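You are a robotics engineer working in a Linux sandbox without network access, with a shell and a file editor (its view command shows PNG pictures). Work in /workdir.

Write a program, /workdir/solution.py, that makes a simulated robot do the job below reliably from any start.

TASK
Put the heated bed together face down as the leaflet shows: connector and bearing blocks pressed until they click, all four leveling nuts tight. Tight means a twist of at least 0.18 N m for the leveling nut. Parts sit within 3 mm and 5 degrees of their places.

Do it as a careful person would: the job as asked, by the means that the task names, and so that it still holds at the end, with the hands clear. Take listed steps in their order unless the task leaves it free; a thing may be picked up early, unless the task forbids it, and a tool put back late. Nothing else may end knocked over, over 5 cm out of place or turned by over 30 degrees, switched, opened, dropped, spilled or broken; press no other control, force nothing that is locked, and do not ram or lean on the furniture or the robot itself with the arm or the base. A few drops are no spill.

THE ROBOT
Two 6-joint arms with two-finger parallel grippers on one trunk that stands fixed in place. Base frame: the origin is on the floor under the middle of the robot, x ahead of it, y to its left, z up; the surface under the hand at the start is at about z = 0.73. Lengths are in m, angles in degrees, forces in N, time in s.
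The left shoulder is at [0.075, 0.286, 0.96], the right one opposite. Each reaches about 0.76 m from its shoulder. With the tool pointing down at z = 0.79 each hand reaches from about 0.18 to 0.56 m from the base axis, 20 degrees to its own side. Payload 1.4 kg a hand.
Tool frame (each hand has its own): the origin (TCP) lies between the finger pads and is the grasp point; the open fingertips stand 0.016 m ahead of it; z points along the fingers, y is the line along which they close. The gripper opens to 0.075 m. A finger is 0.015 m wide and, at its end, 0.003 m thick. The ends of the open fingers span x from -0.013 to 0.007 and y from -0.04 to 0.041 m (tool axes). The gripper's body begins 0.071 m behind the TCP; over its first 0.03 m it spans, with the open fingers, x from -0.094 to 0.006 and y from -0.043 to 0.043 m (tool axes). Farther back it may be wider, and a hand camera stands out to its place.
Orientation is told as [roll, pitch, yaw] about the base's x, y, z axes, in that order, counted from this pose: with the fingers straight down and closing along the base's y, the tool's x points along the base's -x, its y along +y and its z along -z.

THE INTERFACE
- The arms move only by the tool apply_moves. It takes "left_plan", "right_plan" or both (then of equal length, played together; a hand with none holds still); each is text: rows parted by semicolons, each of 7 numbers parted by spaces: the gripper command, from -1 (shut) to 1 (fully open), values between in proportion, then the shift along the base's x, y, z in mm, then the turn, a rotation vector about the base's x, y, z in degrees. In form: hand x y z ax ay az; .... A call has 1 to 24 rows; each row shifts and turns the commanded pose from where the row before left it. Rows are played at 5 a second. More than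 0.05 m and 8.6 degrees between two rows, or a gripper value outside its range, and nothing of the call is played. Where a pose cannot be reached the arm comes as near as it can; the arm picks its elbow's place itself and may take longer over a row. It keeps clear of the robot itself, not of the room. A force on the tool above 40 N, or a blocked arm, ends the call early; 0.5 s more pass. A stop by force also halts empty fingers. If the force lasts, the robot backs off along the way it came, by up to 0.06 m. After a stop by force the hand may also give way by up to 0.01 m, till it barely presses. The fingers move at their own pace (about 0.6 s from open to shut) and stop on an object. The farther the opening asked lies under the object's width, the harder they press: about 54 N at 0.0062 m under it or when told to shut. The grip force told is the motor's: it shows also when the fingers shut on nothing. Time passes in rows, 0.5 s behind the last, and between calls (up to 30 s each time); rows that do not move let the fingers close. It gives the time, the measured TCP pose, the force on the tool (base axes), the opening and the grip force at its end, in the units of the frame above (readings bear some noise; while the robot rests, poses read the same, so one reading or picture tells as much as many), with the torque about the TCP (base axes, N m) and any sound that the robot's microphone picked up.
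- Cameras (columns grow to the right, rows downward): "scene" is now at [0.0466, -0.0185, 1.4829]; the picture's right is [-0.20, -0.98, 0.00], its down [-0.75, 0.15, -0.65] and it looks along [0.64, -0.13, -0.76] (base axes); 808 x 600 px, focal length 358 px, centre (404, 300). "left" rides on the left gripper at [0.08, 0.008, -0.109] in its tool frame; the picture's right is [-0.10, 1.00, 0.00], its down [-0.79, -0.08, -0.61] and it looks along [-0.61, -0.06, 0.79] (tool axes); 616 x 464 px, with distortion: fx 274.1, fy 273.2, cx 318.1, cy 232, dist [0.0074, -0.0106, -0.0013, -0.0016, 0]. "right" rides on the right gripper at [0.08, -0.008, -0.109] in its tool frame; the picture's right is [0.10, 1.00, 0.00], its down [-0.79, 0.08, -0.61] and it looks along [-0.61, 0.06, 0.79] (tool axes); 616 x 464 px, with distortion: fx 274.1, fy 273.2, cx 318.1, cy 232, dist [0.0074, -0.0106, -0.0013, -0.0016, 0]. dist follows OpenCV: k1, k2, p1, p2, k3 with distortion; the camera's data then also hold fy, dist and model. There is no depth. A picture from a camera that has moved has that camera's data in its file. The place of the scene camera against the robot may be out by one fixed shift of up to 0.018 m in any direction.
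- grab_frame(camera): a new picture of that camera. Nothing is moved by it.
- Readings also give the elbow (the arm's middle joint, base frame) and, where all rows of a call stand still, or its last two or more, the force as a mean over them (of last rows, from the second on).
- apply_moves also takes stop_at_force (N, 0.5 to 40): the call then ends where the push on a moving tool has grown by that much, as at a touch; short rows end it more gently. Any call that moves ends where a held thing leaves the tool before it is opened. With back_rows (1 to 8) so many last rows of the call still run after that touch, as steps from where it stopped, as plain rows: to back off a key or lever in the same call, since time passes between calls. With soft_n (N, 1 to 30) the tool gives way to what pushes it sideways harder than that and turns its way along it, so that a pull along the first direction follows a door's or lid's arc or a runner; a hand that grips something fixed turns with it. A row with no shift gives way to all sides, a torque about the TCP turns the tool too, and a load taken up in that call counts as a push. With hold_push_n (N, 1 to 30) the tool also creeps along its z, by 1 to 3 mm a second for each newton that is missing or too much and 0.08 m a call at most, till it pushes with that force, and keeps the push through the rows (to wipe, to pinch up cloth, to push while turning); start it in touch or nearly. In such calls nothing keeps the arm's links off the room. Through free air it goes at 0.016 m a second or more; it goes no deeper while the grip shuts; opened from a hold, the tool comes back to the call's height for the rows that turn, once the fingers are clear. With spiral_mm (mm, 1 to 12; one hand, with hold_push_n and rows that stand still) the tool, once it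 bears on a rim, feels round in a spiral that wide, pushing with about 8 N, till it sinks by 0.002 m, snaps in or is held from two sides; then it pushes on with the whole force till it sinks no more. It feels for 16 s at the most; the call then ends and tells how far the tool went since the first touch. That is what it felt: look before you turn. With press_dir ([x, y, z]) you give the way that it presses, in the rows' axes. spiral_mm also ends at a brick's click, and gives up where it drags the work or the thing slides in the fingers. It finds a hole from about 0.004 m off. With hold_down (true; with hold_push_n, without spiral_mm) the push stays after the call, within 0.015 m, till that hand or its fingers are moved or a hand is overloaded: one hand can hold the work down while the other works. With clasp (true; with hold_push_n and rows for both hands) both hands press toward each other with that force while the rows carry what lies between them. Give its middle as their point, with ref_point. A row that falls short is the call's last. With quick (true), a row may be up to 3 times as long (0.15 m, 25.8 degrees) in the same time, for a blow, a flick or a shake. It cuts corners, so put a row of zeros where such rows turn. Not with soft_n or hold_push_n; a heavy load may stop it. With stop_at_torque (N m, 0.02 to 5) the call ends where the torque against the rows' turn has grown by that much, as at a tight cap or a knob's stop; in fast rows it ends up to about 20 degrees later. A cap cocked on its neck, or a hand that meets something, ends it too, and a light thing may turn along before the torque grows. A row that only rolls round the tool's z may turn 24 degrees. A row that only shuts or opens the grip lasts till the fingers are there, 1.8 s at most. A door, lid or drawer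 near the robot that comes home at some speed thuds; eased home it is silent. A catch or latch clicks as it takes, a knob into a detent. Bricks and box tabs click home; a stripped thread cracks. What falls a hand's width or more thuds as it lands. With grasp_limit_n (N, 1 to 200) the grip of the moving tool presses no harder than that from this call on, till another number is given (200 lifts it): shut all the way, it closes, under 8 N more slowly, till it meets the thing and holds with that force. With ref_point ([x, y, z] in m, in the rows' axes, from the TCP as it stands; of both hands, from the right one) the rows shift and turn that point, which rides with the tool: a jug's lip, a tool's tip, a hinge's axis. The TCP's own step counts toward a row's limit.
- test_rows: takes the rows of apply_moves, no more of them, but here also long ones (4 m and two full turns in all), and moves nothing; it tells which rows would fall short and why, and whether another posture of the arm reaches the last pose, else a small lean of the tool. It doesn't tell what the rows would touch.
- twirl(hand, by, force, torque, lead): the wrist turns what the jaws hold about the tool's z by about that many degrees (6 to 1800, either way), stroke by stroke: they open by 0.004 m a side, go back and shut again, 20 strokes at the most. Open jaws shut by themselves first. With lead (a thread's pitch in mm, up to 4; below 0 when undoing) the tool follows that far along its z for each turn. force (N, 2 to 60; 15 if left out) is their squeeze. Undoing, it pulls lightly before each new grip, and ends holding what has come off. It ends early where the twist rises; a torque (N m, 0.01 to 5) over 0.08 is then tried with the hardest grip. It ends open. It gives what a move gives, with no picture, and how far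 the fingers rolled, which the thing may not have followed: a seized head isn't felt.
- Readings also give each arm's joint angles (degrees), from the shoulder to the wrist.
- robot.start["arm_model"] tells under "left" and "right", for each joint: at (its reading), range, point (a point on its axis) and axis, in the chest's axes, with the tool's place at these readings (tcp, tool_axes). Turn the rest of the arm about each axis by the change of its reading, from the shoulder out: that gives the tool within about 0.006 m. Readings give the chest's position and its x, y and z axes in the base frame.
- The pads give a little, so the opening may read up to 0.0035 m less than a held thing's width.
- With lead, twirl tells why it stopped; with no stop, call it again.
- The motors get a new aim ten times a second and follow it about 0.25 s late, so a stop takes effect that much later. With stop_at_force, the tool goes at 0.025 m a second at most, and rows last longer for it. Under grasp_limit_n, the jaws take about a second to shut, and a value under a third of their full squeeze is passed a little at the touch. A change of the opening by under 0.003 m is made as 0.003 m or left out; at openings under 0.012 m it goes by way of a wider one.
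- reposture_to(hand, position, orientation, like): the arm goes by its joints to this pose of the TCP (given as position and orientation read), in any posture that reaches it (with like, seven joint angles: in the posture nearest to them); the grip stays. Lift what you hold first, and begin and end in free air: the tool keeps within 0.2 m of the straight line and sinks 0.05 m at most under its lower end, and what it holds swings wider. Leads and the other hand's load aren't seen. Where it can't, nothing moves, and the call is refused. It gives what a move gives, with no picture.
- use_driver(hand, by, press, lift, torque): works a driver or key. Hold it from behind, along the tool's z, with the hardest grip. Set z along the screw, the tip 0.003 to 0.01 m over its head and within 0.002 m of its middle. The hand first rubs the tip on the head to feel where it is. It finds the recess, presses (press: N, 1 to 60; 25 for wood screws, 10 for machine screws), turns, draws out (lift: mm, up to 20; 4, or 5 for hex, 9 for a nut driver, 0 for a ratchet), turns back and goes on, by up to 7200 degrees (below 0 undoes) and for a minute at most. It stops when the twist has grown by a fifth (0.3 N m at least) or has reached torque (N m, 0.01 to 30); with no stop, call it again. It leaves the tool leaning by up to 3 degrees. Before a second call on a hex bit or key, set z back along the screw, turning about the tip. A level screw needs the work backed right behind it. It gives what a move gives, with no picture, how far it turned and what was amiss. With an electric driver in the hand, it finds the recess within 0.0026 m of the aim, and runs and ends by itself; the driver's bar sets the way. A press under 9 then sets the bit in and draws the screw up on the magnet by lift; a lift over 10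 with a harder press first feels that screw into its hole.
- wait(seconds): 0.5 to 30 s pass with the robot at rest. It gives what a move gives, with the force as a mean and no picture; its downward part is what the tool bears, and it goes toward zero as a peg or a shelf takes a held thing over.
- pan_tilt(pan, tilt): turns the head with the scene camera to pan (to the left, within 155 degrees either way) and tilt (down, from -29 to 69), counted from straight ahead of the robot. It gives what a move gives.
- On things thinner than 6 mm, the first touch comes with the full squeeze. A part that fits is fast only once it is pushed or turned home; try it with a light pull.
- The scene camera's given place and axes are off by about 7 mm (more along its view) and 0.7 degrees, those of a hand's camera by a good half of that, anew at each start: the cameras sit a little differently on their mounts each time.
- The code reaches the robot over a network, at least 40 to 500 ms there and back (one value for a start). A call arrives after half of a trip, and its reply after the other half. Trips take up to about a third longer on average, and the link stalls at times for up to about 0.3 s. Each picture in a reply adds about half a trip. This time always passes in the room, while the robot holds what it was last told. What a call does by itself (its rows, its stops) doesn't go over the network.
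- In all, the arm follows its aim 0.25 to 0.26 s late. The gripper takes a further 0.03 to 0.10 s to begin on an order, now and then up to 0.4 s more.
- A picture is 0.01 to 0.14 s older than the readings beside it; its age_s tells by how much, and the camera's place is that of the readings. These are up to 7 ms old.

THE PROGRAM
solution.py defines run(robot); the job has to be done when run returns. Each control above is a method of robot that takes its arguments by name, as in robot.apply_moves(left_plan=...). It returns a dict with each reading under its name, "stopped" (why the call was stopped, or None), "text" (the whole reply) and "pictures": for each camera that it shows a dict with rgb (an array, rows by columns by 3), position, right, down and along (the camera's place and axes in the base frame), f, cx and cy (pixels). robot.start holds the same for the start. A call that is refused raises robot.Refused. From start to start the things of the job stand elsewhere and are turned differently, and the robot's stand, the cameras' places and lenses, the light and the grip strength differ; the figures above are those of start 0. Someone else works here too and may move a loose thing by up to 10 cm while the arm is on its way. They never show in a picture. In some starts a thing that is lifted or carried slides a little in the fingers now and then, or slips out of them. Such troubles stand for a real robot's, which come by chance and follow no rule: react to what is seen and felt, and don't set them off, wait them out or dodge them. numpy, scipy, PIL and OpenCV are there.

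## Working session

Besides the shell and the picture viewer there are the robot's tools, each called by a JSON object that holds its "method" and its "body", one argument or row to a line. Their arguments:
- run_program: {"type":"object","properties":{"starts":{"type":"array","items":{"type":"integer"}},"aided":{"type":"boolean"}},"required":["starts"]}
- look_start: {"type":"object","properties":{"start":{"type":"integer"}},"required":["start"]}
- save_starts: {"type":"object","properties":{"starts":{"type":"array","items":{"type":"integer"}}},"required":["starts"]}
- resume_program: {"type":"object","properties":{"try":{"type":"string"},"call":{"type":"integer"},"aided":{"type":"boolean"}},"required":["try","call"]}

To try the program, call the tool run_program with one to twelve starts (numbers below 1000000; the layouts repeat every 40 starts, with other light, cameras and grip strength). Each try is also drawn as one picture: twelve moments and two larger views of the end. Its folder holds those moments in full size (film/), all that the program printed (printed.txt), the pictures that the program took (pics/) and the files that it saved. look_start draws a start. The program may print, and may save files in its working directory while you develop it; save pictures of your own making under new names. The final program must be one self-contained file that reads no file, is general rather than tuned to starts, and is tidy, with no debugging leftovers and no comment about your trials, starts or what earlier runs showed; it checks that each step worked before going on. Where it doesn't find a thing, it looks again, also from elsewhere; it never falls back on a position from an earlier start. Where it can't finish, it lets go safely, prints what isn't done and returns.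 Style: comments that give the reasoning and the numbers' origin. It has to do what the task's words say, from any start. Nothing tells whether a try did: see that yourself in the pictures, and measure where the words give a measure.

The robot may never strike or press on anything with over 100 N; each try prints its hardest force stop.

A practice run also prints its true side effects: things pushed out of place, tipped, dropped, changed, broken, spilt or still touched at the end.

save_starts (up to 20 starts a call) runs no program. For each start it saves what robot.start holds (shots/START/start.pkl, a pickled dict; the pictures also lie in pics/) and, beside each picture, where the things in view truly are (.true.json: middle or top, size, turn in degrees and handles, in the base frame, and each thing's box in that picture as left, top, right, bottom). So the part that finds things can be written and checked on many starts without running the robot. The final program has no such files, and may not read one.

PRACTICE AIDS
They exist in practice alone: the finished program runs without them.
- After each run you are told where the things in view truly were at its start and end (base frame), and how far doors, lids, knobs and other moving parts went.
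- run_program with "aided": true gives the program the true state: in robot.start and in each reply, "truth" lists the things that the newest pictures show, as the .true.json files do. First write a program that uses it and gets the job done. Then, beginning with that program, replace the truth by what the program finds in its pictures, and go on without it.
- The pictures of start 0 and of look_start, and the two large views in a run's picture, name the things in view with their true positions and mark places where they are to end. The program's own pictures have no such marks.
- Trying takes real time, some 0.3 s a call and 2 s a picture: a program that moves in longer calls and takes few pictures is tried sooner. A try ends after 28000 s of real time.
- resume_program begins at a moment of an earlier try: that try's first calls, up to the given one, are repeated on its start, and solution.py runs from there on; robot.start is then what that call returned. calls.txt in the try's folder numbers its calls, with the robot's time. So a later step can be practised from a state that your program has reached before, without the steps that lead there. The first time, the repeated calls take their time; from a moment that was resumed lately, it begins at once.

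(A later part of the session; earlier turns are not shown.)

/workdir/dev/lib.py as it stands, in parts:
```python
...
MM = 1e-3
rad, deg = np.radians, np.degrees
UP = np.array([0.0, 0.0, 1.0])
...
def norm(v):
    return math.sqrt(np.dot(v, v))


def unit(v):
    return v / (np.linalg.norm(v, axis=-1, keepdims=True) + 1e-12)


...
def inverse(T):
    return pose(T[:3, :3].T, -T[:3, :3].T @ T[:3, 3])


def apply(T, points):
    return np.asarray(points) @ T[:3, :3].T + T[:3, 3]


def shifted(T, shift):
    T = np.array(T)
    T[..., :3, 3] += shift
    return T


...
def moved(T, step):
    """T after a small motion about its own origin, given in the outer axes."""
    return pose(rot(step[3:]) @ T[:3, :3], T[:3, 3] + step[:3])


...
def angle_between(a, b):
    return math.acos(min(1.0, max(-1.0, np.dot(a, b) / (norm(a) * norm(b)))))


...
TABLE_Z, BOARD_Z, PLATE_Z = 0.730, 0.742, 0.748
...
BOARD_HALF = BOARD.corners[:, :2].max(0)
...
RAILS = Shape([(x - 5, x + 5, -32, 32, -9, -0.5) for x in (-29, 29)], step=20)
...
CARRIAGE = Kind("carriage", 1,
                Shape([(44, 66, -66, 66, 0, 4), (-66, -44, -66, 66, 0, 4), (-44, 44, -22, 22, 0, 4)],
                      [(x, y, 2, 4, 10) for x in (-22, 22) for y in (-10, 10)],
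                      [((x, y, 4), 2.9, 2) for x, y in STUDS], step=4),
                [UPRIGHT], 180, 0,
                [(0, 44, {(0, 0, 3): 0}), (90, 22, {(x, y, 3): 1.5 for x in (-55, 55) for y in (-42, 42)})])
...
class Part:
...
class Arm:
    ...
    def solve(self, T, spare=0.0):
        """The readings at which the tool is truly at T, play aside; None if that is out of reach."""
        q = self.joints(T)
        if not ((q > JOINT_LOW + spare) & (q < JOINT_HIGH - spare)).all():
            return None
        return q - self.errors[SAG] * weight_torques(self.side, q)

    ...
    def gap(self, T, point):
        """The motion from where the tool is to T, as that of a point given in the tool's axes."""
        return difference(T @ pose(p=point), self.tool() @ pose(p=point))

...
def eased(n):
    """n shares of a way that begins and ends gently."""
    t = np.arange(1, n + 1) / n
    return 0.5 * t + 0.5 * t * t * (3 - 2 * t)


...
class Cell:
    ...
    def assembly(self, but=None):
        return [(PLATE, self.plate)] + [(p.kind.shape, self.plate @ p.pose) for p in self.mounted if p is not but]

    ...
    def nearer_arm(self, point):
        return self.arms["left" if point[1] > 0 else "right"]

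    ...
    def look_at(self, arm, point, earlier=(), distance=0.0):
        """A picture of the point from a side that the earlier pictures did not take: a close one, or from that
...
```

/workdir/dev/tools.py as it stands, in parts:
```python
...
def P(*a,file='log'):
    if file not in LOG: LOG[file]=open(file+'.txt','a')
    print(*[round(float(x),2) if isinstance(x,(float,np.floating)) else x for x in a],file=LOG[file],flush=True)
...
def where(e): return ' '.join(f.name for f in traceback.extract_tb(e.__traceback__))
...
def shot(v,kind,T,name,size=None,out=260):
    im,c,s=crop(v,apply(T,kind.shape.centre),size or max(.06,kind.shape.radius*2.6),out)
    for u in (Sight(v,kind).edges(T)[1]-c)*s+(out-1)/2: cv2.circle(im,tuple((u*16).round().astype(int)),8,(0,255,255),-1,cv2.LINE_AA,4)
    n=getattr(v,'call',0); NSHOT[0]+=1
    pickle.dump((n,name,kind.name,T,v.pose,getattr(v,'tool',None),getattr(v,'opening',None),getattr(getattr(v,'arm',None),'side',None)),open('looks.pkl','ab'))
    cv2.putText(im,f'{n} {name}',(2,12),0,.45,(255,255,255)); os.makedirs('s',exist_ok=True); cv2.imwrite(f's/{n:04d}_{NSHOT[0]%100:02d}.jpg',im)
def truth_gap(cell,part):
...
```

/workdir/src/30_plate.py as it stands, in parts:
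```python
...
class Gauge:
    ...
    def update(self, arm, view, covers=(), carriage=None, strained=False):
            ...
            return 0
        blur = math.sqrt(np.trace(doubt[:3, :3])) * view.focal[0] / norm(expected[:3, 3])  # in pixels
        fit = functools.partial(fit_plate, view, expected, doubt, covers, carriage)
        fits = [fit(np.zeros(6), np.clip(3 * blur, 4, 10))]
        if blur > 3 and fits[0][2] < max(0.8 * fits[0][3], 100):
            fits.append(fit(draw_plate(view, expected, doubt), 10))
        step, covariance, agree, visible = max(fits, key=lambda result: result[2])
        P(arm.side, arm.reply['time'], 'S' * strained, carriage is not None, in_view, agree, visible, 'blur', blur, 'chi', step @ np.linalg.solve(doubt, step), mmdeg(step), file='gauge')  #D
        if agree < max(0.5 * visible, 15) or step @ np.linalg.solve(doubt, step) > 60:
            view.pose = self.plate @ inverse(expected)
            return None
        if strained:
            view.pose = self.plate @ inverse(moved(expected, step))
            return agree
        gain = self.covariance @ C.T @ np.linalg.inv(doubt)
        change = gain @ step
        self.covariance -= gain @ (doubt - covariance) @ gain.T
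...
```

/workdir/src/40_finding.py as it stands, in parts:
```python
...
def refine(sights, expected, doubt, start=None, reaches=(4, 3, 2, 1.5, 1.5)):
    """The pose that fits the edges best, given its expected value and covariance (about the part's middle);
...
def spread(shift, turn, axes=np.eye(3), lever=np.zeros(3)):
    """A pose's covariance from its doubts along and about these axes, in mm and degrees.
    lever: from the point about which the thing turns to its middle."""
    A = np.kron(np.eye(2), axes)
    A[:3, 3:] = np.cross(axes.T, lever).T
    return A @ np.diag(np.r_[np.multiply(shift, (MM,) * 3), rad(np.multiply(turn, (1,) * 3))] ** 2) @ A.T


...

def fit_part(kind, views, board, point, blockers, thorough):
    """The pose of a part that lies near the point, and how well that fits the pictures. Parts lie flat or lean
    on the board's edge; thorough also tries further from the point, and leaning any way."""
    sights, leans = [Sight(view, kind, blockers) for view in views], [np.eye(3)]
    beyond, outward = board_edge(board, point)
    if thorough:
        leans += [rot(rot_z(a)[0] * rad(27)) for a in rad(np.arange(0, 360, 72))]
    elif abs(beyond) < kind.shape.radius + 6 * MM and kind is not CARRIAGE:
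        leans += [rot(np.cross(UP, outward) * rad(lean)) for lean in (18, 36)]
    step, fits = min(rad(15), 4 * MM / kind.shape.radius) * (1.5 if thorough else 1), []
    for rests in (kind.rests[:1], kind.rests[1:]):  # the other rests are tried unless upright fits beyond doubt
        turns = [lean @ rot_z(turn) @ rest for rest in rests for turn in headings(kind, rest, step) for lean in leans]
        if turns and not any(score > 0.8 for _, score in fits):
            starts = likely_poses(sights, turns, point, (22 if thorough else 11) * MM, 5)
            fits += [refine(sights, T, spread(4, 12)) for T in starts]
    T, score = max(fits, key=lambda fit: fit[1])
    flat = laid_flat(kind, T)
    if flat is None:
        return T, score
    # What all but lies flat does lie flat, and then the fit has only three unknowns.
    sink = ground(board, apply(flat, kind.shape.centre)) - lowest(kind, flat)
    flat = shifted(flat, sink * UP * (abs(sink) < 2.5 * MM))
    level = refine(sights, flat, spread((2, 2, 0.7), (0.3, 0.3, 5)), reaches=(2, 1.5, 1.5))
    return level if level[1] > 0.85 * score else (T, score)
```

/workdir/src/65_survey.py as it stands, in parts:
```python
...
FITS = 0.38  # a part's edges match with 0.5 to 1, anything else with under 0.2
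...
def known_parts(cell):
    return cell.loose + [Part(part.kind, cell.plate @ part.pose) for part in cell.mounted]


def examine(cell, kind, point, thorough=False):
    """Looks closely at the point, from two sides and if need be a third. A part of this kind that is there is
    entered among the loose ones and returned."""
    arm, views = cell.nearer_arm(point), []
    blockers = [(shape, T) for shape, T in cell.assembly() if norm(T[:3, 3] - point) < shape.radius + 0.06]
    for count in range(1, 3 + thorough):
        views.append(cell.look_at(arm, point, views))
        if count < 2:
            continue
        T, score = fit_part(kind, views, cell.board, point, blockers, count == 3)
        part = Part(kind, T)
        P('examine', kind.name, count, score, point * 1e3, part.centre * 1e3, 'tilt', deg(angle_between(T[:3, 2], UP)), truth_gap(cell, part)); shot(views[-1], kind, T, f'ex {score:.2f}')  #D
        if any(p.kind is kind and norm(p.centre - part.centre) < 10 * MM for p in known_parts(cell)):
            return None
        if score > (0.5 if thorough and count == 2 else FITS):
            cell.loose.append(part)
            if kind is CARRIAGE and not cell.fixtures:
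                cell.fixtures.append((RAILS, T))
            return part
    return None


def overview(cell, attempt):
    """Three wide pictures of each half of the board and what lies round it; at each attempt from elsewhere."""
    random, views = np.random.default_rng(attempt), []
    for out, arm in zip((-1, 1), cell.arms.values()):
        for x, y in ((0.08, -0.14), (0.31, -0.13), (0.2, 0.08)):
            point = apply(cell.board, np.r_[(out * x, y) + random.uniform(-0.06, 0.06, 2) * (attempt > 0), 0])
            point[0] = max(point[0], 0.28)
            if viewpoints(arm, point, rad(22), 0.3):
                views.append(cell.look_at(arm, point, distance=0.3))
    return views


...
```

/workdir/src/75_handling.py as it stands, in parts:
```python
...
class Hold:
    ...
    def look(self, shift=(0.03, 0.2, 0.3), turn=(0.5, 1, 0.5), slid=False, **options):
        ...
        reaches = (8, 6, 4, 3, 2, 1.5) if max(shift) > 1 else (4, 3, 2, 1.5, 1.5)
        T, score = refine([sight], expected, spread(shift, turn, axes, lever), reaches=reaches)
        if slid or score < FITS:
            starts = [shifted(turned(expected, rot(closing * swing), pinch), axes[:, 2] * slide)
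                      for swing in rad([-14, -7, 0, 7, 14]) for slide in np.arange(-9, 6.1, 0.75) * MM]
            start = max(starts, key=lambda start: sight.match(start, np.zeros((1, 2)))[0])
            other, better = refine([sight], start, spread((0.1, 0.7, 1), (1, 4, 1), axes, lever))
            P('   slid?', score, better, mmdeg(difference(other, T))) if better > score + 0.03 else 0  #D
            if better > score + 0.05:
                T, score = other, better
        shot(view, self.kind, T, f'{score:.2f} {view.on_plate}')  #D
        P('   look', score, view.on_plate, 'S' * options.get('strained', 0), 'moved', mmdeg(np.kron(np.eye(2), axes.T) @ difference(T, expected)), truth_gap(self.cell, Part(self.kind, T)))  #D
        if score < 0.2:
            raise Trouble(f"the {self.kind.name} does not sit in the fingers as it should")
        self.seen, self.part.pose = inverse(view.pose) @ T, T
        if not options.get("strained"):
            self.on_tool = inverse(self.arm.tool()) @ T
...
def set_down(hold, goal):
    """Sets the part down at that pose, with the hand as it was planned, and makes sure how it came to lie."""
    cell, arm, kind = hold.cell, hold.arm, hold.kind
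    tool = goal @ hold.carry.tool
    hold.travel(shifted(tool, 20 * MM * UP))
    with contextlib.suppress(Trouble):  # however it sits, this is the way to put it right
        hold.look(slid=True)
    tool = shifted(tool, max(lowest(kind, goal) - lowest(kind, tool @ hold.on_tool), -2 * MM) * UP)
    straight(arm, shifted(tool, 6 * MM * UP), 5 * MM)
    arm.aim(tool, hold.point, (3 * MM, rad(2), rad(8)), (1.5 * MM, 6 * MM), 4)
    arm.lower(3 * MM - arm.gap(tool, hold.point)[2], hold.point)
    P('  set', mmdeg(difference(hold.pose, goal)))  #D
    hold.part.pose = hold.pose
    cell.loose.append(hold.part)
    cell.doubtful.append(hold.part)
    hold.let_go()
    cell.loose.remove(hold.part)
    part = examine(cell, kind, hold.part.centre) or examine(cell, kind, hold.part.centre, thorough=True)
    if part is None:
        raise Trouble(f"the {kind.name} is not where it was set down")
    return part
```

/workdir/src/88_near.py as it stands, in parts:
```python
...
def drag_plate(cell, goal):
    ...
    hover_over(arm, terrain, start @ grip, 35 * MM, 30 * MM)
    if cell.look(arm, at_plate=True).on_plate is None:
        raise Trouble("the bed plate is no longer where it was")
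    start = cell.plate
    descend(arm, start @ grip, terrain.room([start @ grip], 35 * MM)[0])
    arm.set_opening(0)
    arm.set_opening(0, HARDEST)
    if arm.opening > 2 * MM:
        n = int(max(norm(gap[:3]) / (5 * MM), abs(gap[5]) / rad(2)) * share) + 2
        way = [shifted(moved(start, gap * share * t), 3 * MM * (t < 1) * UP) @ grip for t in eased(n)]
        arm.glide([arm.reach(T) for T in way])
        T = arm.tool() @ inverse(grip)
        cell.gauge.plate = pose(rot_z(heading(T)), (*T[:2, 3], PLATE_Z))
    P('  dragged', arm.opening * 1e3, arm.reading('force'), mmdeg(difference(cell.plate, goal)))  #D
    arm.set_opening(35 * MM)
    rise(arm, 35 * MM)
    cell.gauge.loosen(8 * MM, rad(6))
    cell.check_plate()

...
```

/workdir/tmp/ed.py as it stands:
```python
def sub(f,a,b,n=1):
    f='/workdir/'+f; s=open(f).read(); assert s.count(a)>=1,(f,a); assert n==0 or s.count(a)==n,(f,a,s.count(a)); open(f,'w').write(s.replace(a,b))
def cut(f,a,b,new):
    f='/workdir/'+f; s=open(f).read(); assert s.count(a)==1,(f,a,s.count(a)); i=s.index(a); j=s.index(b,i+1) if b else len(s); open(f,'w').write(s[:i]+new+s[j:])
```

View /workdir/tmp/m.jpg

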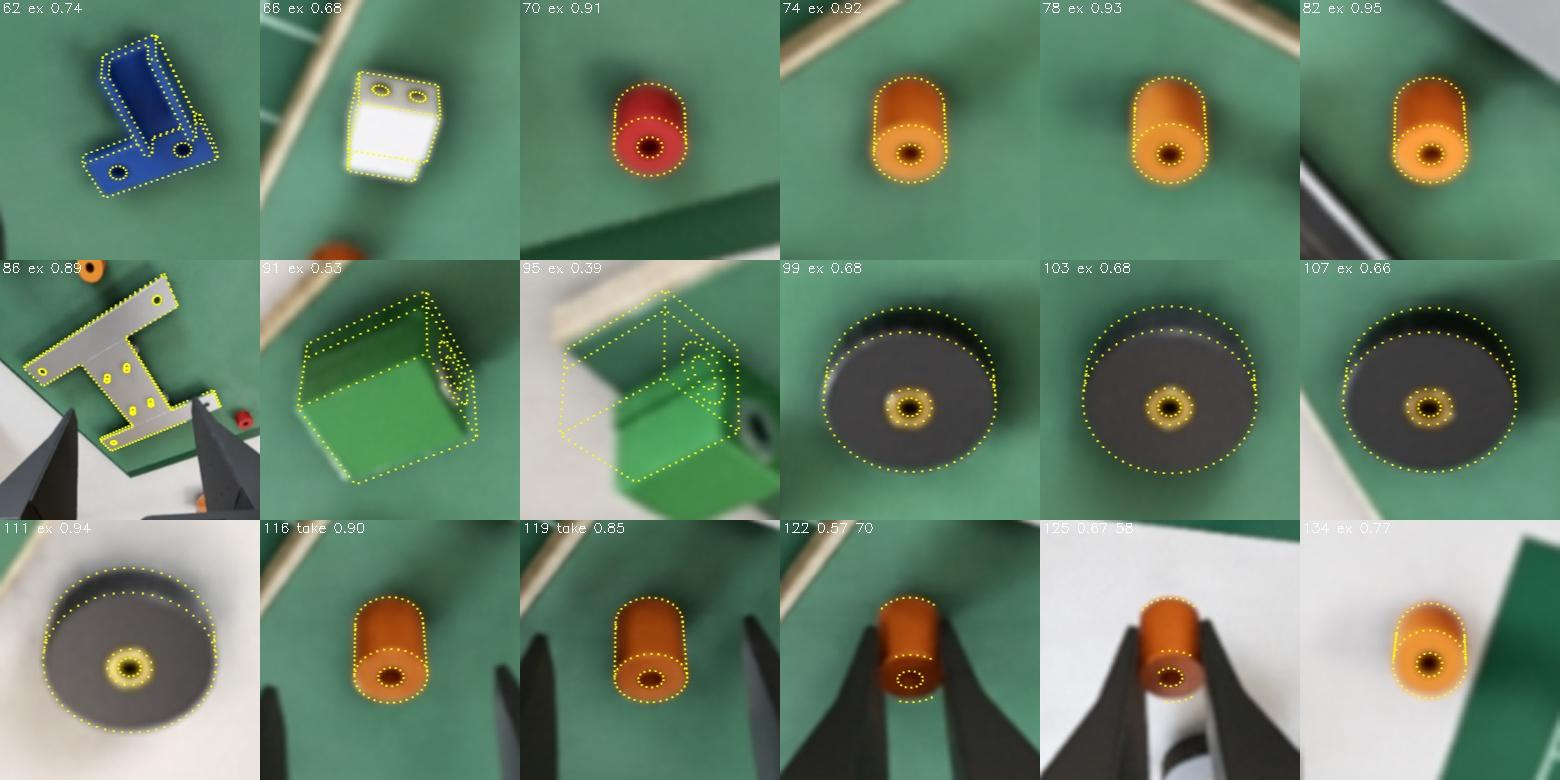

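```bash
cd /workdir && python3 - <<'EOF'
import sys; sys.path.insert(0,'/workdir/tmp')
from ed import *
sub('src/75_handling.py','if better > score + 0.05:','if better > 1.3 * score:')
sub('src/30_plate.py','np.linalg.solve(doubt, step) > 60','np.linalg.solve(doubt, step) > 90')
sub('src/40_finding.py','''def fit_part(''','''def sunk(kind, T, board):
    """Whether the part would stick in the board or the table, by more than both are known to."""
    points = apply(T, kind.shape.points)
    inside = (np.abs(apply(inverse(board), points)[:, :2]) < BOARD_HALF - 6 * MM).all(1)
    return (points[:, 2] < np.where(inside, BOARD_Z, TABLE_Z) - 4 * MM).any()


def fit_part(''')
sub('src/40_finding.py','''            fits += [refine(sights, T, spread(4, 12)) for T in starts]
''','''            for T, score in (refine(sights, start, spread(4, 12)) for start in starts):
                fits.append((T, score * (0.6 if sunk(kind, T, board) else 1)))
''')
cut('src/65_survey.py','def examine(','def overview','''def examine(cell, kind, point, thorough=False):
    """Looks closely at the point from two sides. If that leaves a doubt, or with thorough shows nothing, also from
    a third. A part of this kind that is there is entered among the loose ones and returned."""
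    arm = cell.nearer_arm(point)
    blockers = [(shape, T) for shape, T in cell.assembly() if norm(T[:3, 3] - point) < shape.radius + 0.06]
    views = [cell.look_at(arm, point)]
    for last in (False, True):
        views.append(cell.look_at(arm, point, views))
        T, score = fit_part(kind, views, cell.board, point, blockers, last)
        part = Part(kind, T)
        P('examine', kind.name, last, score, point * 1e3, part.centre * 1e3, 'tilt', deg(angle_between(T[:3, 2], UP)), truth_gap(cell, part)); shot(views[-1], kind, T, f'ex {score:.2f}')  #D
        if any(p.kind is kind and norm(p.centre - part.centre) < 10 * MM for p in known_parts(cell)):
            return None
        if score > (FITS if last else FITS + 0.1):
            cell.loose.append(part)
            if kind is CARRIAGE and not cell.fixtures:
                cell.fixtures.append((RAILS, T))
            return part
        if score < 0.22 and not thorough:
            break
    return None


''')
sub('src/75_handling.py','examine(cell, kind, hold.part.centre) or examine(cell, kind, hold.part.centre, thorough=True)','examine(cell, kind, hold.part.centre, thorough=True)')
sub('src/88_near.py','''        n = int(max(norm(gap[:3]) / (5 * MM), abs(gap[5]) / rad(2)) * share) + 2
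        way = [shifted(moved(start, gap * share * t), 3 * MM * (t < 1) * UP) @ grip for t in eased(n)]
''','''        gap = gap * share + np.r_[9 * MM * unit(gap[:3]), 0, 0, 0]  # by so much the arm yields to the plate's drag
        n = int(max(norm(gap[:3]) / (5 * MM), abs(gap[5]) / rad(2))) + 2
        way = [shifted(moved(start, gap * t), 3 * MM * (t < 1) * UP) @ grip for t in eased(n)]
''')
EOF
python3 build.py tools full u3
```

```text
built 2499 lines; long: [1875, 2072, 2190, 2253, 2385]
```

{"method": "run_program", "body": {
  "starts": [8,39,33,21],
  "aided": true
}}

```text
start 8: the program ran to its end; ended at 1277 s after 923 calls; force stops 1, the hardest at 40 N; side effects: none; picture: runs/025_start8/film.png
truly, at the start (base frame, m): heated bed plate middle [0.455, 0.05, 0.76], turned -90.0 degrees; strain relief middle [0.362, 0.24, 0.748], turned -4.0 degrees; tall bed spacer middle [0.256, 0.102, 0.739], turned -66.0 degrees; tall bed spacer middle [0.292, 0.153, 0.751], turned 81.0 degrees; short bed spacer middle [0.402, 0.436, 0.736], turned 50.0 degrees; tall bed spacer middle [0.33, 0.187, 0.751], turned -173.0 degrees; bed carriage middle [0.502, 0.265, 0.756], turned -90.0 degrees; heater connector middle [0.403, 0.301, 0.748], turned 112.0 degrees; linear bearing block middle [0.554, -0.057, 0.754], turned 113.0 degrees; linear bearing block middle [0.348, -0.206, 0.754], turned -113.0 degrees; leveling nut middle [0.504, -0.116, 0.748], turned 14.0 degrees; leveling nut middle [0.493, -0.264, 0.748], turned -154.0 degrees; leveling nut middle [0.291, -0.122, 0.748], turned -163.0 degrees; leveling nut middle [0.583, -0.259, 0.748], turned 112.0 degrees; green work board middle [0.44, 0.05, 0.74], turned -90.0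 degrees; orange cloth middle [0.428, 0.566, 0.748], its own corners [[0.534, 0.589, 0.731], [0.427, 0.596, 0.731], [0.362, 0.496, 0.744], [0.47, 0.621, 0.732]], 25% lying open
truly, at the end (base frame, m): heated bed plate middle [0.422, 0.038, 0.76], turned -88.0 degrees; strain relief middle [0.491, 0.083, 0.755], turned -89.0 degrees; tall bed spacer middle [0.256, 0.102, 0.739], turned -66.0 degrees; tall bed spacer middle [0.292, 0.153, 0.751], turned 81.0 degrees; short bed spacer middle [0.402, 0.436, 0.736], turned 50.0 degrees; tall bed spacer middle [0.33, 0.187, 0.751], turned -173.0 degrees; bed carriage middle [0.502, 0.265, 0.756], turned -90.0 degrees; heater connector middle [0.366, -0.093, 0.752], turned 29.0 degrees; linear bearing block middle [0.554, -0.057, 0.754], turned 113.0 degrees; linear bearing block middle [0.348, -0.206, 0.754], turned -113.0 degrees; leveling nut middle [0.504, -0.116, 0.748], turned 14.0 degrees; leveling nut middle [0.493, -0.264, 0.748], turned -154.0 degrees; leveling nut middle [0.291, -0.122, 0.748], turned -163.0 degrees; leveling nut middle [0.583, -0.259, 0.748], turned 112.0 degrees; green work board middle [0.44, 0.05, 0.74], turned -90.0 degrees; orange cloth middle [0.428, 0.566, 0.748], its own corners [[0.534, 0.589, 0.731], [0.427, 0.596, 0.731], [0.362, 0.496, 0.744], [0.47, 0.621, 0.732]], 25% lying open
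enough

start 39: the program ran to its end; ended at 1294 s after 907 calls; force stops 0; side effects: none; picture: runs/025_start39/film.png
truly, at the start (base frame, m): heated bed plate middle [0.457, -0.009, 0.76], turned -89.0 degrees; strain relief middle [0.355, 0.16, 0.748], turned -6.0 degrees; tall bed spacer middle [0.403, 0.33, 0.751], turned 87.0 degrees; tall bed spacer middle [0.331, 0.04, 0.751], turned -177.0 degrees; short bed spacer middle [0.245, 0.18, 0.736], turned 87.0 degrees; tall bed spacer middle [0.412, 0.114, 0.751], turned -149.0 degrees; bed carriage middle [0.5, 0.207, 0.756], turned -89.0 degrees; heater connector middle [0.383, 0.242, 0.748], turned -154.0 degrees; linear bearing block middle [0.334, -0.076, 0.754], turned 92.0 degrees; linear bearing block middle [0.383, -0.302, 0.754], turned 15.0 degrees; leveling nut middle [0.402, -0.132, 0.748], turned 158.0 degrees; leveling nut middle [0.31, -0.32, 0.748], turned 162.0 degrees; leveling nut middle [0.288, -0.143, 0.746], turned -150.0 degrees; leveling nut middle [0.539, -0.308, 0.748], turned -41.0 degrees; green work board middle [0.442, -0.009, 0.74], turned -89.0 degrees
truly, at the end (base frame, m): heated bed plate middle [0.43, -0.021, 0.76], turned -98.0 degrees; strain relief middle [0.505, 0.012, 0.755], turned -98.0 degrees; tall bed spacer middle [0.403, 0.33, 0.751], turned 87.0 degrees; tall bed spacer middle [0.331, 0.04, 0.751], turned -177.0 degrees; short bed spacer middle [0.245, 0.18, 0.736], turned 87.0 degrees; tall bed spacer middle [0.411, 0.114, 0.751], turned -149.0 degrees; bed carriage middle [0.5, 0.207, 0.756], turned -89.0 degrees; heater connector middle [0.337, -0.201, 0.752], turned 31.0 degrees; linear bearing block middle [0.443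, -0.224, 0.754], turned 30.0 degrees; linear bearing block middle [0.383, -0.302, 0.754], turned 15.0 degrees; leveling nut middle [0.402, -0.132, 0.748], turned 158.0 degrees; leveling nut middle [0.31, -0.319, 0.748], turned 162.0 degrees; leveling nut middle [0.287, -0.143, 0.745], turned -151.0 degrees; leveling nut middle [0.539, -0.308, 0.748], turned -41.0 degrees; orange cloth middle [0.428, 0.516, 0.748], its own corners [[0.534, 0.539, 0.731], [0.427, 0.546, 0.731], [0.362, 0.446, 0.744], [0.47, 0.571, 0.732]], 25% lying open; green work board middle [0.442, -0.009, 0.74], turned -89.0 degrees
enough

start 33: the program ran to its end; ended at 1131 s after 655 calls; force stops 0; side effects: none; picture: runs/025_start33/film.png
truly, at the start (base frame, m): heated bed plate middle [0.538, 0.0, 0.76], turned -21.0 degrees; strain relief middle [0.4, 0.187, 0.748], turned 164.0 degrees; tall bed spacer middle [0.365, 0.277, 0.751], turned -33.0 degrees; tall bed spacer middle [0.524, 0.12, 0.751], turned -71.0 degrees; short bed spacer middle [0.469, 0.318, 0.748], turned -176.0 degrees; tall bed spacer middle [0.368, 0.051, 0.751], turned -132.0 degrees; bed carriage middle [0.552, 0.215, 0.756], turned -90.0 degrees; heater connector middle [0.36, 0.101, 0.748], turned -168.0 degrees; linear bearing block middle [0.366, -0.167, 0.754], turned 160.0 degrees; linear bearing block middle [0.623, -0.315, 0.754], turned -83.0 degrees; leveling nut middle [0.504, -0.188, 0.748], turned -44.0 degrees; leveling nut middle [0.407, -0.251, 0.748], turned -55.0 degrees; leveling nut middle [0.309, -0.063, 0.736], turned -87.0 degrees; leveling nut middle [0.427, -0.317, 0.748], turned 63.0 degrees; green work board middle [0.49, 0.0, 0.74], turned -90.0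 degrees
truly, at the end (base frame, m): heated bed plate middle [0.434, -0.029, 0.76], turned -1.0 degrees; strain relief middle [0.392, 0.041, 0.755], turned -3.0 degrees; tall bed spacer middle [0.365, 0.277, 0.751], turned -33.0 degrees; tall bed spacer middle [0.524, 0.12, 0.751], turned -71.0 degrees; short bed spacer middle [0.469, 0.318, 0.748], turned -176.0 degrees; tall bed spacer middle [0.282, 0.013, 0.739], turned 166.0 degrees; bed carriage middle [0.552, 0.215, 0.756], turned -90.0 degrees; heater connector middle [0.399, 0.329, 0.752], turned 0.0 degrees; linear bearing block middle [0.366, -0.167, 0.754], turned 160.0 degrees; linear bearing block middle [0.623, -0.315, 0.754], turned -83.0 degrees; leveling nut middle [0.504, -0.188, 0.748], turned -44.0 degrees; leveling nut middle [0.407, -0.251, 0.748], turned -55.0 degrees; leveling nut middle [0.309, -0.063, 0.736], turned -87.0 degrees; leveling nut middle [0.427, -0.317, 0.748], turned 63.0 degrees; green work board middle [0.49, 0.0, 0.74], turned -90.0 degrees; orange cloth middle [0.478, 0.515, 0.748], its own corners [[0.584, 0.539, 0.731], [0.477, 0.545, 0.731], [0.407, 0.441, 0.739], [0.52, 0.571, 0.732]], 25% lying open
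enough

start 21: the program ran to its end; ended at 862 s after 433 calls; force stops 0; side effects: none; picture: runs/025_start21/film.png
truly, at the start (base frame, m): heated bed plate middle [0.491, 0.018, 0.76], turned 87.0 degrees; strain relief middle [0.363, 0.302, 0.748], turned 5.0 degrees; tall bed spacer middle [0.305, 0.38, 0.739], turned -49.0 degrees; tall bed spacer middle [0.46, 0.199, 0.751], turned -7.0 degrees; short bed spacer middle [0.399, 0.368, 0.748], turned 138.0 degrees; tall bed spacer middle [0.406, 0.215, 0.751], turned 121.0 degrees; bed carriage middle [0.552, 0.265, 0.756], turned -90.0 degrees; heater connector middle [0.499, 0.167, 0.748], turned -76.0 degrees; linear bearing block middle [0.519, -0.111, 0.754], turned 91.0 degrees; linear bearing block middle [0.378, -0.207, 0.754], turned 11.0 degrees; leveling nut middle [0.603, -0.062, 0.748], turned 88.0 degrees; leveling nut middle [0.506, -0.254, 0.748], turned -46.0 degrees; leveling nut middle [0.448, -0.101, 0.748], turned 105.0 degrees; leveling nut middle [0.62, -0.239, 0.748], turned -149.0 degrees; green work board middle [0.49, 0.05, 0.74], turned -90.0 degrees
truly, at the end (base frame, m): heated bed plate middle [0.425, 0.012, 0.76], turned 85.0 degrees; strain relief middle [0.351, -0.024, 0.755], turned 83.0 degrees; tall bed spacer middle [0.305, 0.38, 0.739], turned -49.0 degrees; tall bed spacer middle [0.46, 0.199, 0.751], turned -7.0 degrees; short bed spacer middle [0.399, 0.368, 0.748], turned 138.0 degrees; tall bed spacer middle [0.406, 0.215, 0.751], turned 121.0 degrees; bed carriage middle [0.552, 0.265, 0.756], turned -90.0 degrees; heater connector middle [0.427, 0.127, 0.748], turned -45.0 degrees; linear bearing block middle [0.519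, -0.111, 0.754], turned 91.0 degrees; linear bearing block middle [0.378, -0.207, 0.754], turned 11.0 degrees; leveling nut middle [0.603, -0.062, 0.748], turned 88.0 degrees; leveling nut middle [0.506, -0.254, 0.748], turned -46.0 degrees; leveling nut middle [0.448, -0.101, 0.748], turned 105.0 degrees; leveling nut middle [0.62, -0.239, 0.748], turned -149.0 degrees; orange cloth middle [0.478, 0.566, 0.748], its own corners [[0.584, 0.589, 0.731], [0.477, 0.595, 0.731], [0.412, 0.496, 0.744], [0.52, 0.621, 0.732]], 25% lying open
Stopped, because the connector does not sit in the fingers as it should.
Not done: 1 x connector, 1 x short spacer, 3 x tall spacer, 1 x carriage, 2 x bearing block, 4 x leveling nut
```

```bash
cd /workdir; grep -v "^examine\|^spots" runs/025_start8/log.txt | cut -c1-210 | head -120
```

```text
better place 6.29 1.9 [464.1  55.4 748. ] [-44.1 -20.4   0.    0.    0.    0. ]
drag -1.37 left 1 [ 53.8 -56.2  24.8] 16.0
  dragged 4.0 [2.9, 2.6, 1.9] [1.1 2.4 0.  0.  0.  0.9]
better place 0.87 0.87 [424.6  39.2 748. ] None
SAVED c00_128 call 128 cpu 15.37
===== 245.8 strain relief final cost 1.94 left from [367.2 243.9 748. ] 0.61 to [478.9  94.8 748. ] 0.0 tilts 11.46 12.0 [22.  20.6 19.2] 16.9 [-26.  61.  62.  49.   3.  28.]
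  take strain relief 0.73 [ 0.3 -0.   0.6 -0.5  0.7  0.6] 0 open 39.9 room 8.49 gap [ -0.1   0.6 -14.4  -0.6   0.6   0.6] #132 TRUE-mine [ 0.6  0.5 -0.3] tilt 0 yaw -1
  take strain relief 0.66 [-0.3 -1.1  0.  -0.2  0.  -0.4] 0 open 39.9 room 8.49 gap [-0.3 -1.6 -0.3 -0.5 -0.1 -0.5] #139 TRUE-mine [ 0.8  1.6 -0.3] tilt 0 yaw -0
  shut 17.2 16.9 34.5
   look 0.68 0  moved [ 0.2 -0.3  1.4  0.2  0.2 -0.3] #143 TRUE-mine [ 0.4  1.5 -0.6] tilt 0 yaw -0
   look 0.7 73  moved [-0.1 -0.   0.2 -0.   0.2  0.2] #146 TRUE-mine [ 1.1 -0.4 -1.1] tilt 2 yaw -0
   look 0.73 74  moved [-0.1 -0.1  0.1  0.   0.1  0.2] #149 TRUE-mine [ 1.9 -0.3 -1.2] tilt 2 yaw -0
   look 0.73 74  moved [-0.1 -0.   0.1  0.1  0.1  0.2] #152 TRUE-mine [ 1.5 -0.7 -0.7] tilt 2 yaw -0
  try [0. 0.] looks 2 miss [-0.1 -0.1  0.   0.5  0.6  0.3] height 4.28
   look 0.73 75 S moved [-0.1 -0.   0.3  0.3  0.3  0.1] #156 TRUE-mine [ 1.1 -0.8 -0.8] tilt 0 yaw -0
  at [ 0.8 -0.7 32.8  0.9  1.1 -0.6] read [ 1.  -0.2 31.2] [-0.3, 0.3, 6.6]
   depth fix 3.67 [ 2.4  0.1 -2.8]
   look 0.79 73  moved [ 0.1 -0.5 -0.6  0.7 -1.8  0.4] #158 TRUE-mine [-0.9 -0.   2.1] tilt 1 yaw -1
   look 0.78 76  moved [-0.2 -0.1  0.3  0.6  0.1  0.5] #161 TRUE-mine [-0.6 -0.4  1.6] tilt 1 yaw -2
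   look 0.79 78  moved [-0.1 -0.1  0.1  0.3  0.   0.4] #170 TRUE-mine [-0.7 -0.   1.5] tilt 1 yaw -2
   look 0.79 76  moved [-0.   0.  -0.   0.1 -0.1  0.1] #179 TRUE-mine [-0.3 -0.5  1.4] tilt 1 yaw -2
  try [0. 0.] looks 4 miss [-0.1  0.  -0.   2.9  0.7 -0.1] height 3.77
   look 0.76 80 S moved [-0.1 -0.1  0.1  0.2  0.1  0.2] #181 TRUE-mine [-0.6 -0.   1.5] tilt 2 yaw -2
  at [-0.4  0.9 19.1  3.5  1.1 -0.1] read [-1.1  1.  19.1] [-1.4, 1.3, 1.2]
   look 0.76 79  moved [-0.1 -0.   0.1  0.2 -0.   0.1] #183 TRUE-mine [-0.6 -0.4  1.9] tilt 2 yaw -2
   look 0.75 81  moved [-0.  -0.  -0.1 -0.1  0.   0.1] #192 TRUE-mine [-0.7 -0.6  1.8] tilt 3 yaw -2
  try [0. 0.] looks 2 miss [-1.   1.   0.   1.7  3.1  0.2] height 3.63
   look 0.71 81 S moved [-0.3 -0.2  0.  -0.2  0.4  0.6] #196 TRUE-mine [-0.9 -1.1  1.9] tilt 4 yaw -2
  at [0.6 0.6 0.9 1.6 3.7 0. ] read [0.5 1.6 0. ] [-0.8, 0.3, 2.0]
   look 0.73 81 S moved [-0.1 -0.1  0.1  0.3  0.1  0.2] #198 TRUE-mine [-0.9 -1.   1.9] tilt 4 yaw -1
  at [0.5 0.4 0.9 1.8 3.7 0.4] read [ 0.6  1.4 -0.3] [-2.2, 0.8, 4.1]
  in place? strain relief 0.79 [-0.1  0.4 -0.   1.6  0.6  0.5] 87 #201 TRUE-mine [ 0.  -0.5  0.5] tilt 0 yaw -2
SAVED c01_201 call 201 cpu 19.14
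===== 337.0 connector  cost 11.68 left from [409.1 305.8 747. ] 89.96 to [380. 335. 748.] 90.0 tilts 12.04 12.0 [ -0.  -13.7  11.6] 18.0 [ 10.  30. 121.  29.   9.  80.]
  take connector 0.65 [-0.7  0.6  0.4 -0.3  0.3 -0.6] 0 open 46.0 room 12.99 gap [ -1.7   0.1 -13.2  -0.3   0.5  -0.5] #204 TRUE-mine [ 1.  -1.3  0.7] tilt 90 yaw 1
  take connector 0.49 [-0.  -0.2  0.   0.  -0.1 -0.9] 0 open 46.0 room 12.99 gap [-0.1  0.5  0.7  0.  -0.2 -0.4] #206 TRUE-mine [ 1.  -0.9  0.7] tilt 90 yaw 2
  shut 17.2 18.0 33.5
   look 0.41 0  moved [-0.  -0.5  0.5 -0.6  0.5  1.4] #209 TRUE-mine [ 0.9 -0.6  0.2] tilt 90 yaw -2
   slid? 0.75 0.79 [ 0.   0.4 -0.7  7.2  0.5 -0.9]
   look 0.75 0  moved [-0.  0.  0.  0.  1. -0.] #212 TRUE-mine [ 0.4 -1.1  0.5] tilt 90 yaw -2
  set [-2.6 -0.8 -0.2 -1.6  0.7  1. ]
===== 370.2 connector  cost 8.27 left from [377.9 343.7 747. ] 89.85 to [379.3 -93.7 742.5] 6.0 tilts 35.85 48.0 [ -0.  -13.4  21.9] 18.0 [-48.  42. 115. -22. -11.  -7.]
  take connector 0.92 [-0.9 -0.7 -0.1 -0.7  0.6 -0.2] 0 open 46.0 room 13.99 gap [ -0.4   0.6 -14.5  -0.8   0.3   0. ] #224 TRUE-mine [ 1.6 -0.   1.2] tilt 90 yaw 0
  take connector 0.91 [ 0.2 -0.5  0.  -0.4  0.2 -0.2] 0 open 46.0 room 13.99 gap [-0.2 -0.4 -0.6 -1.2 -0.1  0.5] #227 TRUE-mine [1.4 0.5 1.2] tilt 90 yaw 0
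  shut 17.2 18.0 35.5
   look 0.67 0  moved [-0.1 -0.  -0.1  1.4  0.7  0. ] #230 TRUE-mine [1.3 0.6 1.5] tilt 90 yaw 0
   slid? 0.38 0.44 [ 0.2 -0.3  0.3 -0.9 -1.6 -0.8]
   look 0.38 55  moved [-0.   0.1  0.7 -0.1  0.2 -0. ] #234 TRUE-mine [-0.8  0.1  0.5] tilt 6 yaw -2
TEXT #237 401.0 apply_moves ['stopped in row 3 (left hand): the force on the tool passed its limit at 40 N (the readings are from after the stop); the commanded pose is now the measured one']
  set [ 1.4  1.4 -0.4  1.9  1.6  0.2]
===== 410.5 connector final cost 2.23 left from [379.5 -92.1 751.3] 0.24 to [485.1  35.3 746. ] 0.0 tilts 12.24 12.0 [-0.  -2.8 28.2] 18.0 [-31.  61.  60.  51.   3.  32.]
  take connector 0.76 [ 1.6  1.1 -0.3 -1.3 -0.7  0.1] None open 46.0 room 13.0 gap [  3.9   3.9 -17.3  -1.1  -0.7   0.4] #249 TRUE-mine [-1.8 -1.9  1. ] tilt 0 yaw -1
  take connector 0.52 [-0.8 -1.6 -0.   0.1 -0.3  0.8] 60 open 46.0 room 13.0 gap [-1.3 -1.4  0.1 -0.6  0.5  0.9] #252 TRUE-mine [-1.2 -0.3  1. ] tilt 0 yaw -2
  shut 17.2 18.0 35.6
   look 0.42 48  moved [-0.2 -0.2 -0.5  0.4  0.7  0.5] #258 TRUE-mine [0.1 0.4 1.6] tilt 0 yaw -1
   look 0.53 81  moved [-0.1  0.2 -0.  -0.1  0.2 -0. ] #261 TRUE-mine [-1.6 -1.   1.4] tilt 1 yaw -1
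   look 0.41 80  moved [ 0.  -0.1  0.1 -0.1 -0.  -0. ] #264 TRUE-mine [-0.9 -0.6  1.5] tilt 1 yaw -1
   look 0.46 82  moved [-0.1  0.  -0.1 -0.   0.4 -0.2] #273 TRUE-mine [-0.9 -0.6  0.9] tilt 0 yaw -1
   look 0.42 82  moved [-0.   0.1  0.   0.1  0.   0. ] #275 TRUE-mine [-1.2 -0.3  1. ] tilt 0 yaw -1
  try [0. 0.] looks 3 miss [-0.4 -0.3  0.   0.1 -0.1  0.5] height 1.73
   look 0.36 81 S moved [ 0.   0.1 -0.   0.2 -0.2  0. ] #279 TRUE-mine [-1.  -1.2  1.4] tilt 1 yaw -1
  at [ 1.2 -0.7  6.6  0.6 -0.7 -0.9] read [0.9 0.  5.9] [0.0, 1.5, 3.7]
   depth fix -0.95 [-0.7  0.1  0.7]
   look 0.36 81  moved [-0.4 -0.  -0.4  0.2  1.3 -0. ] #281 TRUE-mine [-0.2 -1.2  1.1] tilt 1 yaw -0
   look 0.47 79  moved [ 0.6  0.   0.5  0.2 -2.2 -0. ] #290 TRUE-mine [-0.5 -0.8  1.1] tilt 3 yaw -1
   look 0.41 81  moved [-0.  -0.  -0.1  0.2  0.1 -0. ] #299 TRUE-mine [-0.2 -0.6  0.3] tilt 2 yaw -1
   look 0.43 81  moved [ 0.2  0.1  0.1 -0.3 -0.6 -0. ] #308 TRUE-mine [-0.9 -0.5  0.9] tilt 3 yaw -1
  try [0. 0.] looks 4 miss [-0.4 -1.2  0.   0.8 -3.4  0.2] height 5.85
   slid? 0.3 0.33 [-0.4 -0.  -0.2  0.2  1.4 -0.2]
   look 0.3 82 S moved [-0.  -0.1 -0.   0.2  0.1 -0.1] #312 TRUE-mine [-1.1 -0.3  0.8] tilt 2 yaw -1
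  at [ 0.8 -0.5  7.3  1.4 -3.7 -1.1] read [ 0.6 -0.3  7. ] [-1.2, 1.0, 3.4]
   look 0.33 81  moved [-0.   0.  -0.   0.1  0.2  0. ] #314 TRUE-mine [-1.1 -0.3  0.9] tilt 2 yaw -1
   look 0.31 81  moved [-0.5 -0.  -0.5  0.1  2.1 -0. ] #323 TRUE-mine [-0.6 -0.3  0.8] tilt 4 yaw -1
   look 0.38 81  moved [ 0.6  0.   0.5  0.1 -2.2 -0.1] #332 TRUE-mine [-0.8  0.   0.5] tilt 4 yaw 0
   look 0.34 83  moved [-0.   0.1  0.  -0.2  0.  -0.1] #341 TRUE-mine [-0.5  0.3  0.9] tilt 4 yaw -0
  try [0.7 0. ] looks 4 miss [-0.3 -0.6  0.   1.  -4.8 -0.6] height 2.86
   look 0.27 83 S moved [ 0.1 -0.1  0.1 -0.2 -0.3  0. ] #345 TRUE-mine [-0.9 -0.2  0.6] tilt 4 yaw -0
  at [ 0.9 -0.6  7.4  1.1 -5.4 -1.9] read [ 0.5 -0.5  6.5] [-1.5, 2.0, 3.7]
   look 0.29 83  moved [ 0.   0.  -0.  -0.  -0.1  0. ] #347 TRUE-mine [-0.9 -0.2  0.6] tilt 4 yaw -0
   look 0.36 81  moved [-0.  -0.  -0.  -0.1  0.1 -0.1] #356 TRUE-mine [-1.2  0.2  0.5] tilt 5 yaw 0
   look 0.36 82  moved [-0.1 -0.  -0.1  0.1  0.2 -0. ] #365 TRUE-mine [-0.4  0.6  1. ] tilt 5 yaw 0
   look 0.36 83  moved [-0.1 -0.  -0.   0.2  0.2  0. ] #374 TRUE-mine [-1.1  0.5  0.7] tilt 5 yaw -1
  try [-0.7  0. ] looks 4 miss [-0.5  0.2  0.   0.8 -5.3  0.5] height 3.08
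   look 0.27 82 S moved [-0.  -0.1  0.  -0.1  0.1 -0.1] #378 TRUE-mine [0.3 0.  1. ] tilt 5 yaw -0
  at [ 0.6  0.   7.1  1.  -5.7 -0.9] read [0.7 0.6 6.7] [0.5, 1.9, 4.7]
   look 0.29 82  moved [-0.  -0.3 -0.  -0.5  0.2  0. ] #380 TRUE-mine [0.3 0.2 1. ] tilt 5 yaw -0
   look 0.28 61  moved [-0.4  0.1 -0.3  0.5  1.4  0.1] #389 TRUE-mine [1.1 0.5 1.8] tilt 6 yaw -1
   look 0.28 58  moved [ 0.3  0.2  0.3  0.4 -1.2  0.1] #398 TRUE-mine [-0.2  0.   1. ] tilt 7 yaw -1
   look 0.25 85  moved [ 0.   0.  -0.   0.1 -0.1  0.3] #407 TRUE-mine [-0.3  0.6  0.8] tilt 7 yaw -1
  try [0.3 0.6] looks 4 miss [-0.6  0.3  0.   0.8 -7.4  0. ] height 1.96
   look 0.24 82 S moved [ 0.1 -0.   0.1 -0.  -0.2  0.1] #411 TRUE-mine [-0.3  0.7  0.7] tilt 7 yaw -1
  at [ 0.6  0.3  7.4  1.2 -7.9 -1.2] read [0.5 1.2 6.5] [-2.1, 2.5, 3.2]
   slid? 0.22 0.26 [-5.6 -0.5 -5.2 -1.5 21.4  0. ]
   look 0.22 82  moved [ 0.1 -0.   0.1 -0.1 -0.3  0. ] #413 TRUE-mine [-0.3  0.7  0.7] tilt 7 yaw -1
   look 0.26 83  moved [ 0.   0.1 -0.   0.1 -0.  -0.2] #422 TRUE-mine [-0.3  0.2  1.1] tilt 7 yaw -1
   look 0.26 84  moved [ 0.  -0.   0.  -0.1 -0.  -0.1] #431 TRUE-mine [-0.2  0.3  0.2] tilt 7 yaw -0
   look 0.24 85  moved [-0.1 -0.  -0.1 -0.1  0.3 -0. ] #440 TRUE-mine [-0.5  0.4  0.2] tilt 7 yaw -0
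  try [ 0.3 -0.6] looks 4 miss [-0.5  0.6  0.   0.1 -8.   0.3] height 2.56
   look 0.26 83 S moved [ 0.1 -0.1  0.1 -0.1 -0.3 -0.1] #444 TRUE-mine [-0.3 -0.   0.8] tilt 7 yaw 0
  at [ 0.7 -0.1  7.3  0.3 -8.5 -1. ] read [0.3 0.2 6.8] [-1.3, 0.9, 4.2]
   slid? 0.26 0.31 [-5.6 -0.2 -3.6 -1.1 21.3 -0.2]
   look 0.26 83  moved [ 0.1 -0.   0.  -0.  -0.2  0. ] #446 TRUE-mine [-0.3 -0.   0.8] tilt 7 yaw -0
   look 0.26 82  moved [-0.1  0.1 -0.1 -0.2  0.5  0. ] #455 TRUE-mine [-0.5 -0.4  0.9] tilt 9 yaw -1
   look 0.24 84  moved [-0.   0.   0.  -0.1  0.   0.1] #464 TRUE-mine [-0.5 -0.5  0.7] tilt 9 yaw -1
   look 0.21 84  moved [-0.  -0.   0.  -0.1  0.1 -0. ] #473 TRUE-mine [-0.9 -1.1  0.7] tilt 9 yaw -1
  try [-0.3  0.6] looks 4 miss [-0.1 -0.5  0.  -0.7 -9.5 -0.5] height 2.19
   look 0.23 83 S moved [ 0.1 -0.1  0.1 -0.1 -0.3  0. ] #477 TRUE-mine [-1.  -1.   0.9] tilt 9 yaw -1
  at [  0.6  -0.4   7.3  -0.5 -10.2  -1.8] read [0.8 0.3 6.3] [-0.9, 0.8, 3.7]
   look 0.22 83  moved [ 0.1  0.   0.1 -0.1 -0.3 -0. ] #479 TRUE-mine [-1.1 -1.   0.8] tilt 9 yaw -1
   look 0.22 84  moved [-0.2  0.  -0.1 -0.   0.6 -0.1] #488 TRUE-mine [-0.9 -0.7  0.9] tilt 9 yaw -0
   look 0.23 84  moved [ 0.   0.   0.   0.1 -0.1 -0. ] #497 TRUE-mine [-1.  -0.6  0.2] tilt 9 yaw -0
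   look 0.24 84  moved [ 0.1  0.   0.  -0.1 -0.2 -0.1] #506 TRUE-mine [-0.9 -0.6  0.2] tilt 9 yaw -0
  try [-0.3 -0.6] looks 4 miss [  0.3   0.    0.   -1.6 -10.1  -0.3] height 1.71
   look 0.22 84 S moved [ 0.1 -0.   0.1  0.  -0.5  0. ] #510 TRUE-mine [-1.   0.2  0.6] tilt 9 yaw -0
  at [  0.8  -0.7   7.6  -1.1 -10.8  -1.4] read [0.8 0.4 6.3] [-2.1, 2.1, 2.6]
   look 0.23 77  moved [-0.1  0.  -0.1 -0.   0.4  0. ] #512 TRUE-mine [0.5 0.2 1.3] tilt 9 yaw -1
   look 0.26 84  moved [-0.   0.  -0.  -0.2  0.1  0. ] #521 TRUE-mine [-0.4 -0.2  1. ] tilt 11 yaw -0
   look 0.2 84  moved [-0.  -0.   0.   0.1  0.1 -0.1] #530 TRUE-mine [ 0.2 -0.3  1. ] tilt 10 yaw 0
   look 0.2 84  moved [ 0.   0.  -0.   0.1 -0.2 -0.1] #539 TRUE-mine [ 0.3 -0.3  0.4] tilt 10 yaw 0
TROUBLE the connector does not sit in the fingers as it should 767.3 assemble do mount put_on start_on line_up look
```

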